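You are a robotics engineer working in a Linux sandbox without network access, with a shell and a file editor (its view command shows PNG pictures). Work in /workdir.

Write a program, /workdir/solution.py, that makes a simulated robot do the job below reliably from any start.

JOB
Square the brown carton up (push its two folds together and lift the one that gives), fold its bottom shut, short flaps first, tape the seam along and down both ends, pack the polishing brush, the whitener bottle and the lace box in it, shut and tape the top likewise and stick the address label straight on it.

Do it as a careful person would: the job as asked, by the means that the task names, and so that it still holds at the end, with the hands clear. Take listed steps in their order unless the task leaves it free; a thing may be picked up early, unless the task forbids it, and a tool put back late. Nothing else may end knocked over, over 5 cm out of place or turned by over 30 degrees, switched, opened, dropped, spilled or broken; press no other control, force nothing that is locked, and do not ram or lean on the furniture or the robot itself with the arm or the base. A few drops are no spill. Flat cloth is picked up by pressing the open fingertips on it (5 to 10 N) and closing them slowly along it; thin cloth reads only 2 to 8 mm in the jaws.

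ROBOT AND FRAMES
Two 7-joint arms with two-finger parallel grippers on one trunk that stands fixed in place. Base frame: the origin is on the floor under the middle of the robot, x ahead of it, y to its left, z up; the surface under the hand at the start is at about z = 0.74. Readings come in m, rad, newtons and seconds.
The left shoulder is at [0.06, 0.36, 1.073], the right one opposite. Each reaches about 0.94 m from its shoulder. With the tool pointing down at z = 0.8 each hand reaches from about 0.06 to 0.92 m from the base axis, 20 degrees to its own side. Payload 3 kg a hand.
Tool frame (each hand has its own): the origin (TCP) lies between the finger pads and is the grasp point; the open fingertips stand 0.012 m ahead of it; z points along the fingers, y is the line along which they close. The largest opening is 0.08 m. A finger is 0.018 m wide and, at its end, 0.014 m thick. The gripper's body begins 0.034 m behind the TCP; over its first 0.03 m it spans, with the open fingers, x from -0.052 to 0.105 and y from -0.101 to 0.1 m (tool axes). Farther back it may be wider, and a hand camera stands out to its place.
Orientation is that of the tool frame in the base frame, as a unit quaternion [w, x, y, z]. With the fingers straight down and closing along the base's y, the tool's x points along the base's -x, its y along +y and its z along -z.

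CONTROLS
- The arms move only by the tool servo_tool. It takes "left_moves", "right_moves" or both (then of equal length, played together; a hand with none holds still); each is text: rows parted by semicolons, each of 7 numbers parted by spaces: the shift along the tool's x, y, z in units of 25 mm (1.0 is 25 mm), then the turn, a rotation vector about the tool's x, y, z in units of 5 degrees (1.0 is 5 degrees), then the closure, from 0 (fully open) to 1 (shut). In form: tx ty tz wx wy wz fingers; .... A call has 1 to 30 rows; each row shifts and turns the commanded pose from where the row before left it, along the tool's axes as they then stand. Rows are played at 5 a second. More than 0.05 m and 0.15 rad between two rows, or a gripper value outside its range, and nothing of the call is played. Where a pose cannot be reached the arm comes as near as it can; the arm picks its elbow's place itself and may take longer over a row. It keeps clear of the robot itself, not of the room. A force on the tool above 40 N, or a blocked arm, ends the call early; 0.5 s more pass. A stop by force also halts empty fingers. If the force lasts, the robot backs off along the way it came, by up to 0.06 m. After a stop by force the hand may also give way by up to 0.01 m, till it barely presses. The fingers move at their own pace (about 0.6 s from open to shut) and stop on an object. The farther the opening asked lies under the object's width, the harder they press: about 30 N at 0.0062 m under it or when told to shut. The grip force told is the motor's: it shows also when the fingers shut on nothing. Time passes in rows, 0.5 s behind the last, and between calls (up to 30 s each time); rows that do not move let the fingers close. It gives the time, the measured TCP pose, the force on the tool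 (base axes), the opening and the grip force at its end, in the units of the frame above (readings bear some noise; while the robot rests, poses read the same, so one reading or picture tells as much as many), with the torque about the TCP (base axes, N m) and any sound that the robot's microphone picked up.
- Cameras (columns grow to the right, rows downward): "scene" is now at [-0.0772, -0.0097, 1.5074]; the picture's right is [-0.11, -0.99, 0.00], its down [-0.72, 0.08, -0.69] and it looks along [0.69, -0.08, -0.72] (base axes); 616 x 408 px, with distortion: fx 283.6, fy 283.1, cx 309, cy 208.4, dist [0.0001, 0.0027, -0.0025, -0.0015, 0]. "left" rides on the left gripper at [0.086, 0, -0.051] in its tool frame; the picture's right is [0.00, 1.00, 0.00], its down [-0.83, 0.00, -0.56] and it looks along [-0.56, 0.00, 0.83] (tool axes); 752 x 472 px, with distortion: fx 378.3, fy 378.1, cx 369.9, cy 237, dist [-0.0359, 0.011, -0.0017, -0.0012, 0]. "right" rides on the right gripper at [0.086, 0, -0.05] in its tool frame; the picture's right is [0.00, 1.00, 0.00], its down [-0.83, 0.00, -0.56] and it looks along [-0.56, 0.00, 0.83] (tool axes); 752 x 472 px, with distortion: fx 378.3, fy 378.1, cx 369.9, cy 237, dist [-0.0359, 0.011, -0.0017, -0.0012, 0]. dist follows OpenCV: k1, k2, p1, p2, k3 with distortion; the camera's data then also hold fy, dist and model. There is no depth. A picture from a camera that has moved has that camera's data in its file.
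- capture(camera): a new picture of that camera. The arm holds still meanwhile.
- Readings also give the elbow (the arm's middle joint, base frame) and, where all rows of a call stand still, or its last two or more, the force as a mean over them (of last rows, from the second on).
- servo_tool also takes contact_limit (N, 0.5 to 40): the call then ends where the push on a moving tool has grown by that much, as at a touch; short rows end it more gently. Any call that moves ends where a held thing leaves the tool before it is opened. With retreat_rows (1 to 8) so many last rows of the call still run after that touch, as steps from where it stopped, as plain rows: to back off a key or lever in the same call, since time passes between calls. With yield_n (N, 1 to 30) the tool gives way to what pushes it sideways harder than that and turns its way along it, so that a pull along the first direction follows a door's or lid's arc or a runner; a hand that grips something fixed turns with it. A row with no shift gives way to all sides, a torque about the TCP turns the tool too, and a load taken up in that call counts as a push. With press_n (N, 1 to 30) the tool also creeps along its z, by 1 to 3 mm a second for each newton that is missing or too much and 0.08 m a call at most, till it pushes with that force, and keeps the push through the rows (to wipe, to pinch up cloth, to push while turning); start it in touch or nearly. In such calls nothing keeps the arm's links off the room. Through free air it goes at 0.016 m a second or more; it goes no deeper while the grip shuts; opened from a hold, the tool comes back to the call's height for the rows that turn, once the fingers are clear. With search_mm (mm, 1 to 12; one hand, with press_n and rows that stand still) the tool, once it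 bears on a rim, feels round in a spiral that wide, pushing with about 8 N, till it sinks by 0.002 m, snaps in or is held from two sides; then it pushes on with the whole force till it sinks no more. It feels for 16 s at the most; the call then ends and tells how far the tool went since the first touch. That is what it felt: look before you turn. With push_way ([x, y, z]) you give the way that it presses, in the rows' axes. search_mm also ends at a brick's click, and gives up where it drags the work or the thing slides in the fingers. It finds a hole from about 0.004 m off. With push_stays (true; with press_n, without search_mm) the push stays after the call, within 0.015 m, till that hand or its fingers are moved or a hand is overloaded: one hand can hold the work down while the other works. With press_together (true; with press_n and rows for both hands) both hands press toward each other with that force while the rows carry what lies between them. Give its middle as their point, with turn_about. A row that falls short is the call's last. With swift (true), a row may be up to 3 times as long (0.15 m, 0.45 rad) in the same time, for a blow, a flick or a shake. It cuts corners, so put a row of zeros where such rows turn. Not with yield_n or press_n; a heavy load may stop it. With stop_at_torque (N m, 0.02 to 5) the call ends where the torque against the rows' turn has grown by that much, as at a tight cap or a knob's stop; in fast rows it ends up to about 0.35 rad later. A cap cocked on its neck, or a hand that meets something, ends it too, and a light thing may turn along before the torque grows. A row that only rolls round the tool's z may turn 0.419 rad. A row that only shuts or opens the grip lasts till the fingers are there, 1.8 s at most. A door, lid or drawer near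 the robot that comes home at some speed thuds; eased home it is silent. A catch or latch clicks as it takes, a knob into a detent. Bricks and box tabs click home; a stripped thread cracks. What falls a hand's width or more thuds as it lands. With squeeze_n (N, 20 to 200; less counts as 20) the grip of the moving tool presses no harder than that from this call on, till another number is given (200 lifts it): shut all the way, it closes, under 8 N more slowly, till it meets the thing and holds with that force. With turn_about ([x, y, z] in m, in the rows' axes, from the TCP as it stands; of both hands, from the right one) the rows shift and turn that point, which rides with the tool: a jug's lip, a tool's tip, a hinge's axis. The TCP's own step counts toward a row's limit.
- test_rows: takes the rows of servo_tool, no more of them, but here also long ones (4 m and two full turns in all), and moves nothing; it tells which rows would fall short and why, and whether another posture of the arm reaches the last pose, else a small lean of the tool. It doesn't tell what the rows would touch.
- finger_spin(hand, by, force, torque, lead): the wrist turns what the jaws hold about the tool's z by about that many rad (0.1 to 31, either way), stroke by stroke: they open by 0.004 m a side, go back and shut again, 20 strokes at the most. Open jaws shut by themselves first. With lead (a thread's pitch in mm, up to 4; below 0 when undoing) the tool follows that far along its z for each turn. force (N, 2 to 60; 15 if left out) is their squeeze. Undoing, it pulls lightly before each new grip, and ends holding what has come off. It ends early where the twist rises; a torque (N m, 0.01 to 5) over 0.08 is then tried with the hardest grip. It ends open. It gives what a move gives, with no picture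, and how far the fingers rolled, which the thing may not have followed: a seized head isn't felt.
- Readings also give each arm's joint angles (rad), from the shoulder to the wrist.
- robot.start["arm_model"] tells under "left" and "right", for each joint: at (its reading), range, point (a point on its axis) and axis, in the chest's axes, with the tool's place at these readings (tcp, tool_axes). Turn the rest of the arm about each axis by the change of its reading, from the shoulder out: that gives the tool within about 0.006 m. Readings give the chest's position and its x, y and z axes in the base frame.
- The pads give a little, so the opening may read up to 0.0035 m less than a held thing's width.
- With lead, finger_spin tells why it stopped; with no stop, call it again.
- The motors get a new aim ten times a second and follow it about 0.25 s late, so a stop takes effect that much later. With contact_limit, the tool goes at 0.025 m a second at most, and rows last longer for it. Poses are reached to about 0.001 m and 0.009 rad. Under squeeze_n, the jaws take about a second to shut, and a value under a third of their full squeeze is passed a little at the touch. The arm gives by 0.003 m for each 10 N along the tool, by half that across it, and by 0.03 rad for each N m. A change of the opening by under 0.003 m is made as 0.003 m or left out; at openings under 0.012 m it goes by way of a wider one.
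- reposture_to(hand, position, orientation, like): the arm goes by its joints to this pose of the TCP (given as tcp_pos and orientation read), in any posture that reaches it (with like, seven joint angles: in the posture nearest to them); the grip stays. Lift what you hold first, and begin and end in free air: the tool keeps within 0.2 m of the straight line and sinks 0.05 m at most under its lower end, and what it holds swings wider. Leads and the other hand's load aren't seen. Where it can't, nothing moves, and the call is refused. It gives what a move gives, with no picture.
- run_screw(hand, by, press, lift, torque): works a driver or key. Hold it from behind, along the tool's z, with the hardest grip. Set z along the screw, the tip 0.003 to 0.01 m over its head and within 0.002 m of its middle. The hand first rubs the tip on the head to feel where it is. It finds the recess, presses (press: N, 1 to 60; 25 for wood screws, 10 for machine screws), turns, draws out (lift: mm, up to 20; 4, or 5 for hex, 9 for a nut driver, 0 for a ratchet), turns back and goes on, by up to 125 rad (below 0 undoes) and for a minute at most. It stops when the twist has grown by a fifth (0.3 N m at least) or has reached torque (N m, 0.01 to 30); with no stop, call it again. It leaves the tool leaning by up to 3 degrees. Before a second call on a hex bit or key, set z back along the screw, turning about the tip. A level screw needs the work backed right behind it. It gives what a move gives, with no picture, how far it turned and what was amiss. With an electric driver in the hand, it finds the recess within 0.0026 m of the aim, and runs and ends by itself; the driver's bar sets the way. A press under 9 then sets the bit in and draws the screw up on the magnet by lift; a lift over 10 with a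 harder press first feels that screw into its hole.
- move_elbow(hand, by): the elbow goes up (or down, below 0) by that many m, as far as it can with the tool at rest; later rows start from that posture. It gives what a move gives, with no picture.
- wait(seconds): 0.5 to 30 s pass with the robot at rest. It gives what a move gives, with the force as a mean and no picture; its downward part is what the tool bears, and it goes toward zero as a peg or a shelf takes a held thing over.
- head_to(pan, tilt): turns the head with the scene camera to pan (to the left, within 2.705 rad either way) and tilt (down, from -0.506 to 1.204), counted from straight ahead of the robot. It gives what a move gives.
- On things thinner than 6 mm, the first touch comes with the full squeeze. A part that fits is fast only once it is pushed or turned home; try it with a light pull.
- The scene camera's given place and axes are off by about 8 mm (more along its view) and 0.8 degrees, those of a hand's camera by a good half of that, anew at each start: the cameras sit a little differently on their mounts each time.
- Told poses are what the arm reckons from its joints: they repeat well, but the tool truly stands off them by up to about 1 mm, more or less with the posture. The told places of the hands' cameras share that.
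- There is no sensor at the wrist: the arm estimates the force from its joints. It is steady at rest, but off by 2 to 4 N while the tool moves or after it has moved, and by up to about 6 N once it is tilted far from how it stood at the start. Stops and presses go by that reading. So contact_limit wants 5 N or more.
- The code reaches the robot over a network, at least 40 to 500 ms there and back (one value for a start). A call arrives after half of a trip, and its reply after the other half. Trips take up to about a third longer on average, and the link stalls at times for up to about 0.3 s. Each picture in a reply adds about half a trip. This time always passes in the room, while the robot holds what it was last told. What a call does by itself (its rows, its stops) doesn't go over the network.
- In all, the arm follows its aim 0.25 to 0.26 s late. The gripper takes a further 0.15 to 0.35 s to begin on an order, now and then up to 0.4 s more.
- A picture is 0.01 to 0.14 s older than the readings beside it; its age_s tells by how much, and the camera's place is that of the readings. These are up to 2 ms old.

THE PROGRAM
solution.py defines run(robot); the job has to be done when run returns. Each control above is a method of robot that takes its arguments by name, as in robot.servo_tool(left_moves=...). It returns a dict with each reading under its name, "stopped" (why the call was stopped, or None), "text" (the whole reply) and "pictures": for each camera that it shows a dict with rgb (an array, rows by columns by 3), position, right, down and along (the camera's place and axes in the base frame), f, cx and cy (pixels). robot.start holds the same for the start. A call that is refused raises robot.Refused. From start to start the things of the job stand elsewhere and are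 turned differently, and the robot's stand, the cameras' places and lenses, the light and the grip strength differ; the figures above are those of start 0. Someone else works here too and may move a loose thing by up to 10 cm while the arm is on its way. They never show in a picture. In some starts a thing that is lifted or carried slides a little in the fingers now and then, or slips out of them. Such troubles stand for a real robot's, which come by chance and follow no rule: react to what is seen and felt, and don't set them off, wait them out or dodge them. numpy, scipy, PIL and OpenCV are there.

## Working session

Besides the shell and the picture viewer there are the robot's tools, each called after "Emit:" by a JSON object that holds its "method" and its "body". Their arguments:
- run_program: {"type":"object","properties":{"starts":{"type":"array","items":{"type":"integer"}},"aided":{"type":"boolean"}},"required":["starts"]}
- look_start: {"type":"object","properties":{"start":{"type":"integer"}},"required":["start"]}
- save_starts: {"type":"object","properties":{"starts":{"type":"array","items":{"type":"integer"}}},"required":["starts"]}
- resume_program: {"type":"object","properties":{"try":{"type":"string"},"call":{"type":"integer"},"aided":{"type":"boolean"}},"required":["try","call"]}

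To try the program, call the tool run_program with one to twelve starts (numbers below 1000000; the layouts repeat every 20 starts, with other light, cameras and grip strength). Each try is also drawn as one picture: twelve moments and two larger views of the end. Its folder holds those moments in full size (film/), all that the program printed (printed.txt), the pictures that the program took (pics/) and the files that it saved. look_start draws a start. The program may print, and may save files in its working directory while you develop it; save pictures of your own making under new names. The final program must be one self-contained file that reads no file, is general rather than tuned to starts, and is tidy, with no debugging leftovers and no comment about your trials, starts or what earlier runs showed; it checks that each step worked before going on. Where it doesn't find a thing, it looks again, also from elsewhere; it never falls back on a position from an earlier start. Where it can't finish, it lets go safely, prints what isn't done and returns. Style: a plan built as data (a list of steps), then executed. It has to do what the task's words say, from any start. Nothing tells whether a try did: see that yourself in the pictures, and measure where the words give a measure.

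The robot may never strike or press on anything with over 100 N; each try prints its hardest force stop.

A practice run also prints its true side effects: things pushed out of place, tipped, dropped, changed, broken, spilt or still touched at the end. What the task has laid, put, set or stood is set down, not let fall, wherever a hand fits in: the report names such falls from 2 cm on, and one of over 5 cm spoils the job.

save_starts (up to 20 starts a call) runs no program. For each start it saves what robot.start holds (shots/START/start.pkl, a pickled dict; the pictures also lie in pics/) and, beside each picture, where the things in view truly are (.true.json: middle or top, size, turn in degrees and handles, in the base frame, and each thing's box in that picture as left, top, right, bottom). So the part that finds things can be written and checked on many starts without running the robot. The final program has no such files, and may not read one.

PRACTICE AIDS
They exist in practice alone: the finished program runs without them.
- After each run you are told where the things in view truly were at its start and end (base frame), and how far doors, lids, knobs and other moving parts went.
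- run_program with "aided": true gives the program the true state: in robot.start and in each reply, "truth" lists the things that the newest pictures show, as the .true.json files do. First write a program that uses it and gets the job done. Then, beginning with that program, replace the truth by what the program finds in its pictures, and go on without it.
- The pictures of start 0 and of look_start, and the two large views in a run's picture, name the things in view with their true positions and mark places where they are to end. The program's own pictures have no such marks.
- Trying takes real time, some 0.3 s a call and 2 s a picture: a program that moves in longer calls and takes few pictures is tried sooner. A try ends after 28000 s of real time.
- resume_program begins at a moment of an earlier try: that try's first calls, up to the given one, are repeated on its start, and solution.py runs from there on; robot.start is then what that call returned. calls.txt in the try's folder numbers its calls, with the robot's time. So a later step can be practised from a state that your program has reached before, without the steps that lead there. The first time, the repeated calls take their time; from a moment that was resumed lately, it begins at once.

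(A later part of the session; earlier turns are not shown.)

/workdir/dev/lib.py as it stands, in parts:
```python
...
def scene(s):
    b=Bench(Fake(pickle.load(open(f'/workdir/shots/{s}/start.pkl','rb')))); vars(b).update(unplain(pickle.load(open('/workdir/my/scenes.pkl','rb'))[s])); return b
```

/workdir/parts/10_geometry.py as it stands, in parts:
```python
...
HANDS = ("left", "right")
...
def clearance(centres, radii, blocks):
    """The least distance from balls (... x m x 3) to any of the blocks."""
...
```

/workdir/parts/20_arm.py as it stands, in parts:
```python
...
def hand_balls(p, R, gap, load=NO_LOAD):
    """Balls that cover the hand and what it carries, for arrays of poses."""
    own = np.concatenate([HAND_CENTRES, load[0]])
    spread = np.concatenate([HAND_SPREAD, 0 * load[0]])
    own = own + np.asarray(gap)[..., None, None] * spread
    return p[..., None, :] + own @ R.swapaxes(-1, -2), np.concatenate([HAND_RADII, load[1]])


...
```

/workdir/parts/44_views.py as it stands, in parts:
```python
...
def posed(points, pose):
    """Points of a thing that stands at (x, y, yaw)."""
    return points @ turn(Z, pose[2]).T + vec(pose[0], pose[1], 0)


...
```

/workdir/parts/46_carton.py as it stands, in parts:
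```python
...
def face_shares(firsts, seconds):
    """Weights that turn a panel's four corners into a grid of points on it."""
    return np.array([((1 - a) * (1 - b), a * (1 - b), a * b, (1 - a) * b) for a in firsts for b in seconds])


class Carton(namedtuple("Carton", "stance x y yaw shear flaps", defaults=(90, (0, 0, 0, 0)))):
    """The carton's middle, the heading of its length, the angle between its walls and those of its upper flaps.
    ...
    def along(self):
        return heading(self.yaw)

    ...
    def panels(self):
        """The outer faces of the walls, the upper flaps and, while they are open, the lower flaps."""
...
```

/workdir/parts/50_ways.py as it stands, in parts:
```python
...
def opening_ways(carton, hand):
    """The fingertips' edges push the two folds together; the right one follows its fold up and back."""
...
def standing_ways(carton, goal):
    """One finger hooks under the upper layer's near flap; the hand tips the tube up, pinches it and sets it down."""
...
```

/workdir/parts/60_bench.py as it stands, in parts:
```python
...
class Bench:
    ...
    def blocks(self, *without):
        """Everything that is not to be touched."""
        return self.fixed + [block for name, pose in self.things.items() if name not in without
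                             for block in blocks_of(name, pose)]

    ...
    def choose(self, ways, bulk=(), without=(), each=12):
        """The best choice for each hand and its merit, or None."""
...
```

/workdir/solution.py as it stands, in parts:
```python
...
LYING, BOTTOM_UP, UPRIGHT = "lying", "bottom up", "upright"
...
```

View /workdir/my/ortho.png

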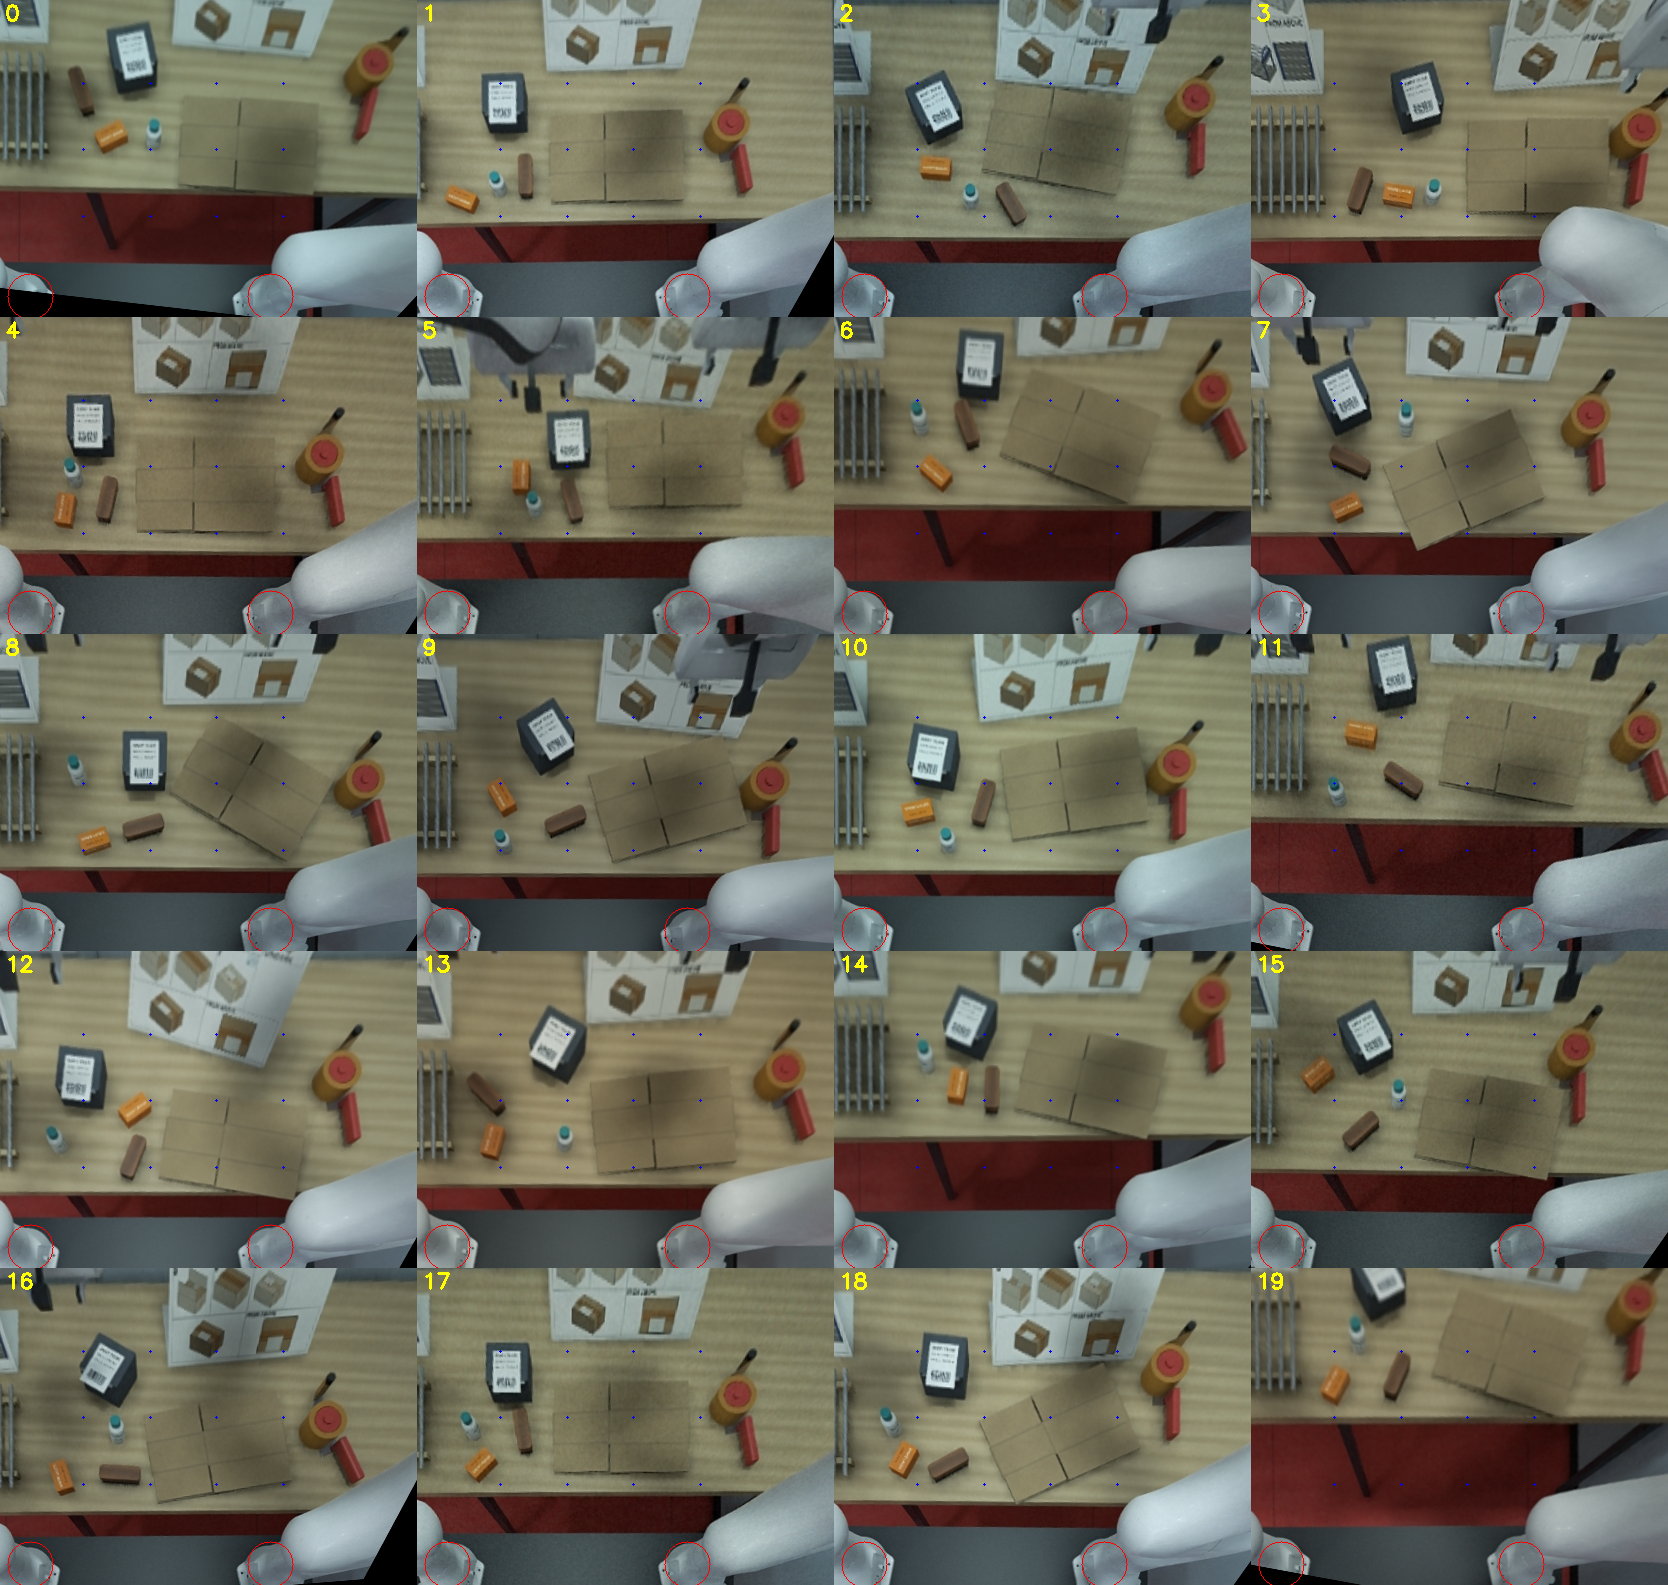

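```bash
cd /workdir && cat > dev/f2.py <<'E'
exec(open('/workdir/dev/lib.py').read())
import heapq
def opened(c): 
    return c._replace(shear=25,x=c.x+0.01*c.along[0],y=c.y+0.01*c.along[1])
def hand_clear(ways,blocks):
    p=np.array([[q.p for q in w.poses] for w in ways]); R=np.array([[q.R for q in w.poses] for w in ways])
    return clearance(*hand_balls(p,R,[[q.gap for q in w.poses] for w in ways]),blocks).min(1).max()
def slides(carton,blocks,edge):
    outline=(face_shares(np.linspace(0,1,9),(0,0.5,1))@carton._replace(x=0,y=0,yaw=0).panels()).reshape(-1,3)
    room=lambda c: clearance(posed(outline,c[1:4]),0.0,blocks)
    need=min(0.012,room(carton)-0.001)
    queue=[(0,(0,0,0),[])]; done={(0,0,0)}
    while queue:
        far,cell,path=heapq.heappop(queue)
        c=carton._replace(x=carton.x+0.015*cell[0],y=carton.y+0.015*cell[1],yaw=carton.yaw+5*cell[2])
        r=room(c)
        if r<need or c.x<edge+0.07 or far>0.45: continue
        yield path+[c],r,far
        for st in itertools.product((-1,0,1),repeat=3):
            n=tuple(np.add(cell,st))
            if n not in done: done.add(n); heapq.heappush(queue,(far+0.015*np.linalg.norm(st),n,path+[c]))
for s in map(int,sys.argv[1:]):
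    b=scene(s); c0=b.carton; t0=time.time(); B=b.blocks()
    n=[0]*5; best=(0,)
    for path,r,far in slides(c0,B,b.edge):
        n[0]+=1; c=path[-1]
        if r<0.012 or (c.middle-0.205*c.along)[0]<b.edge+0.0 or c.x<b.edge+0.1: continue
        n[1]+=1
        if min(hand_clear(opening_ways(c,h),B) for h in HANDS)<max(0.005,best[0]*0.01): continue
        n[2]+=1
        m=b.choose({h:opening_ways(c,h) for h in HANDS},each=6)[1]
        if m<=best[0]: continue
        n[3]+=1
        o=opened(c)
        for d in (0,0.05,-0.05):
            g=Carton(BOTTOM_UP,*(o.middle+d*o.across)[:2],o.yaw,40)
            if g.room(B)<0.02 or g.panels()[...,0].min()<b.edge+0.01: continue
            for h in HANDS:
                m2=min(m,b.choose({h:standing_ways(o,g)},each=3)[1])
                if m2>best[0]: best=(round(m2,2),h,d,np.round([c.x-b.edge,c.x-c0.x,c.y-c0.y,c.yaw,c.yaw-c0.yaw,far],3))
        if best[0]>0.8: break
    print(s,'edge %.2f'%b.edge,n,best,'t %.0f'%(time.time()-t0),flush=True)
E
(timeout 500 python3 dev/f2.py 0 1 2 3 4 5 6 7 8 9 > my/a.txt &  timeout 500 python3 dev/f2.py 10 11 12 13 14 15 16 17 18 19 > my/b.txt; wait); cat my/a.txt my/b.txt | sed 's/np.float64//'
```

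```text
0 edge 0.38 [65, 56, 4, 4, 0] ((0.82), 'left', 0, array([  0.112,  -0.015,  -0.015, -84.534,  10.   ,   0.041])) t 1
1 edge 0.29 [313, 313, 5, 2, 0] ((1.04), 'left', 0.05, array([  0.177,  -0.015,   0.   , -64.06 ,  25.   ,   0.081])) t 2
2 edge 0.24 [104, 25, 2, 2, 0] ((1.0), 'left', -0.05, array([   0.237,   -0.06 ,   -0.06 , -109.607,  -10.   ,    0.094])) t 1
3 edge 0.24 [1040, 531, 20, 2, 0] ((0.97), 'right', 0.05, array([  0.171,  -0.03 ,   0.03 , -40.872,  50.   ,   0.173])) t 3
4 edge 0.24 [2, 2, 1, 1, 0] ((0.81), 'left', -0.05, array([  0.174,  -0.015,   0.   , -89.643,   0.   ,   0.015])) t 1
5 edge 0.29 [449, 449, 2, 2, 0] ((0.97), 'left', -0.05, array([  0.137,  -0.09 ,  -0.045, -87.677,   0.   ,   0.109])) t 2
6 edge 0.38 [366, 366, 16, 16, 0] ((0.95), 'right', 0.05, array([   0.122,   -0.075,   -0.015, -111.819,    0.   ,    0.081])) t 7
7 edge 0.29 [1, 1, 1, 1, 0] ((1.28), 'left', 0, array([  0.148,   0.   ,   0.   , -66.476,   0.   ,   0.   ])) t 0
8 edge 0.24 [944, 711, 224, 3, 0] ((1.12), 'left', 0.05, array([  0.145,  -0.09 ,   0.015, -63.589,  55.   ,   0.207])) t 9
9 edge 0.24 [2905, 530, 114, 0, 0] (0,) t 6
10 edge 0.24 [459, 174, 48, 1, 0] ((0.96), 'left', 0.05, array([  0.161,  -0.09 ,   0.03 , -41.555,  40.   ,   0.225])) t 2
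11 edge 0.39 [6, 6, 4, 4, 0] ((0.97), 'right', -0.05, array([  0.205,   0.   ,   0.015, -98.78 ,   0.   ,   0.015])) t 2
12 edge 0.24 [85, 85, 60, 6, 0] ((0.81), 'left', -0.05, array([  0.169,   0.03 ,   0.   , -90.021,  10.   ,   0.042])) t 5
13 edge 0.24 [4, 4, 1, 1, 0] ((0.98), 'left', 0, array([  0.182,   0.   ,   0.   , -89.253,  -5.   ,   0.015])) t 0
14 edge 0.39 [117, 117, 22, 22, 0] ((0.86), 'left', -0.05, array([  0.149,  -0.015,   0.   , -88.308,  15.   ,   0.051])) t 9
15 edge 0.29 [222, 88, 1, 1, 0] ((1.14), 'left', 0.05, array([  0.109,  -0.03 ,   0.03 , -65.684,  35.   ,   0.13 ])) t 1
16 edge 0.24 [239, 239, 2, 1, 0] ((1.04), 'left', 0, array([  0.173,  -0.015,   0.015, -55.551,  25.   ,   0.086])) t 1
17 edge 0.29 [1, 1, 1, 1, 0] ((0.84), 'left', -0.05, array([  0.193,   0.   ,   0.   , -89.165,   0.   ,   0.   ])) t 0
18 edge 0.24 [2, 2, 1, 1, 0] ((1.23), 'left', 0, array([  0.185,  -0.015,   0.   , -65.352,   0.   ,   0.015])) t 0
19 edge 0.48 [59, 59, 17, 4, 0] ((0.91), 'right', 0, array([   0.158,   -0.03 ,    0.015, -103.645,    5.   ,    0.041])) t 2
```

```bash
cd /workdir && sed -n '/def run/,$p' runs/011_start1/solution.py | head -50; sed -n '/def run/,$p' runs/018_start1/solution.py | head -70; cat runs/031_start7/log.txt | head -12 | cut -c1-260
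```

```text
def run(robot):
    b=B(robot)
    T=b.snap(show=False)
    c=V(0.5135,-0.153,0)
    def P(h,th,z,g,c=c,off=0.0):
        s=1 if h=='left' else -1
        u=V(sind(th),-cosd(th),0)
        n=V(cosd(th),sind(th),0)
        return c+V(0,s*0.12,z)+n*s*0.00175-u*s*off,frame([0,0,-1],-u),g
    b.both(P('left',40,1.06,0.4),P('right',40,1.06,0.4),show=False)
    b.both(P('left',40,0.985,0.4),P('right',40,0.985,0.4),show=False); b.snap()
    b.both(P('left',40,0.985,1),P('right',40,0.985,1),hold=4); cst(b)
    for a0,a1 in ((40,90),(90,115),(115,138),(138,90)):
        A=np.linspace(a0,a1,9)[1:]
        b.path({h:[P(h,a,0.985,1) for a in A] for h in HANDS},hold=2,show=False); cst(b); print(b.last['left_torque'],b.last['right_torque'])
        if b.last['stopped']: return
    b.both(P('left',90,0.985,0.4),P('right',90,0.985,0.4),hold=4,show=False); cst(b)
    b.both(P('left',90,1.06,0.4),P('right',90,1.06,0.4),show=False); b.snap()
def run(robot):
    b=B(robot)
    b.snap(show=False)
    c=V(0.4705,-0.1195,0); F=Rz(45.5); zh=0.923; psi=20
    def P(h,d,z):
        s=1 if h=='left' else -1
        R=frame([0,0,-1],[-cosd(psi),s*sind(psi),0]); e=V(sind(psi),s*cosd(psi),0)
        return c+F@(V(0,s*(0.12-d),zh+z+0.012)+e*0.047),F@R,0
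    def go(W,**kw): b.path({h:[P(h,*w) for w in W] for h in HANDS},show=False,**kw); cst(b)
    go([(-0.025,0.125),(-0.025,0.065)])
    go([(-0.01,0.065),(0.015,0.055),(0.03,0.04),(0.04,0.02),(0.042,0.0),(0.042,-0.038)],step=0.01)
    go([(0.03,-0.038)],step=0.004)
    go([(0.02,-0.038)],step=0.004); b.wait(6)
    go([(0.042,-0.038),(0.042,0.02),(0.03,0.11)])
    def Q(h,d,z,lean=20):
        s=1 if h=='left' else -1
        R=frame([-s*sind(lean),0,-cosd(lean)],[s,0,0])
        return c+F@(V(s*(0.085-d),0,0.927+z)-R@V(0,0,0.012)),F@R,1
    def go2(W,**kw): b.path({h:[Q(h,*w) for w in W] for h in HANDS},show=False,**kw); cst(b)
    b.both((c+F@V(0.1,0.15,1.08),F@frame([0,0,-1],[0,1,0])),(c+F@V(-0.11,-0.1,1.08),F@DOWN),show=False)
    go2([(-0.03,0.12),(-0.03,0.07)])
    for w in [[(-0.01,0.07),(0.005,0.066)],[(0.02,0.06),(0.035,0.045),(0.045,0.02),(0.045,0.006)]]:
        go2(w,step=0.006)
        if max(np.linalg.norm(b.last[h+'_contact_force']) for h in HANDS)>15: return
    b.wait(4)
    go2([(0.035,0.04),(0.0,0.08),(-0.02,0.12)])
    b.move('right',V(0.42,-0.42,1.1),DOWN,0,show=False)
    def Hd(a,z,lean=0,g=0.0):
        R=frame([0,-sind(lean),-cosd(lean)],[0,1,0])
        return c+F@(V(0,a,0.9305+z)-R@V(0,0,0.012)),F@R,g
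    b.move('left',*Hd(0.07,0.1,20),show=False); cst(b)
    b.path({'left':[Hd(0.07,0.05,20),Hd(0.07,0.003,20)]},step=0.01,show=False); cst(b)
    b.path({'left':[Hd(0.07,-0.001,20)]},step=0.01); cst(b)
    T=b.snap('scene','right'); print(T.get('red tape gun'))
## 0 find the things
2.1 reposture_to {'hand': 'left'} l p[0.4195, 0.4002, 1.2006] F[-0.2, 0.4, 0.2] g0.0800 r p[0.5656, -0.2458, 1.0074] F[0.5, 0.0, -1.3] g0.0800 []
4.2 reposture_to {'hand': 'right'} l p[0.4201, 0.3995, 1.2005] F[0.1, 1.5, 0.7] g0.0800 r p[0.4198, -0.4001, 1.2] F[0.8, 0.0, -1.1] g0.0800 []
5.6 head_to {'pan': -0.16407456397163356, 'tilt': 0.8754962529044886} l p[0.42, 0.3999, 1.2004] F[0.3, 1.6, 0.7] g0.0800 r p[0.4205, -0.3997, 1.2001] F[1.1, -0.4, -0.7] g0.0800 []
5.6 capture {'camera': 'scene'} None None/None 
9.9 reposture_to {'hand': 'left'} l p[0.532, 0.0951, 1.0322] F[0.1, 1.2, 0.0] g0.0800 r p[0.4202, -0.3998, 1.2002] F[0.3, -0.1, -0.1] g0.0800 []
11.1 servo_tool {'left_moves': 2} l p[0.5321, 0.0955, 1.0324] F[0.3, 0.8, 0.3] g0.0800 r p[0.4203, -0.3999, 1.2001] F[0.4, -0.2, -0.2] g0.0800 []
11.1 capture {'camera': 'left'} [0.405, -0.106, 0.742] -68.0/0 LW=2
15.4 servo_tool {'left_moves': 13} l p[0.4869, 0.0956, 1.0323] F[-1.0, -0.2, -0.1] g0.0800 r p[0.4204, -0.3998, 1.2001] F[0.9, 0.1, -0.8] g0.0800 []
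15.4 capture {'camera': 'left'} [0.405, -0.106, 0.742] -68.0/0 LW=2
18.8 servo_tool {'left_moves': 9} l p[0.4785, 0.065, 1.0323] F[0.8, 0.1, 0.0] g0.0800 r p[0.4203, -0.3998, 1.2001] F[0.8, 0.0, -0.3] g0.0800 []
18.8 capture {'camera': 'left'} [0.405, -0.106, 0.742] -68.0/0 LW=2
```

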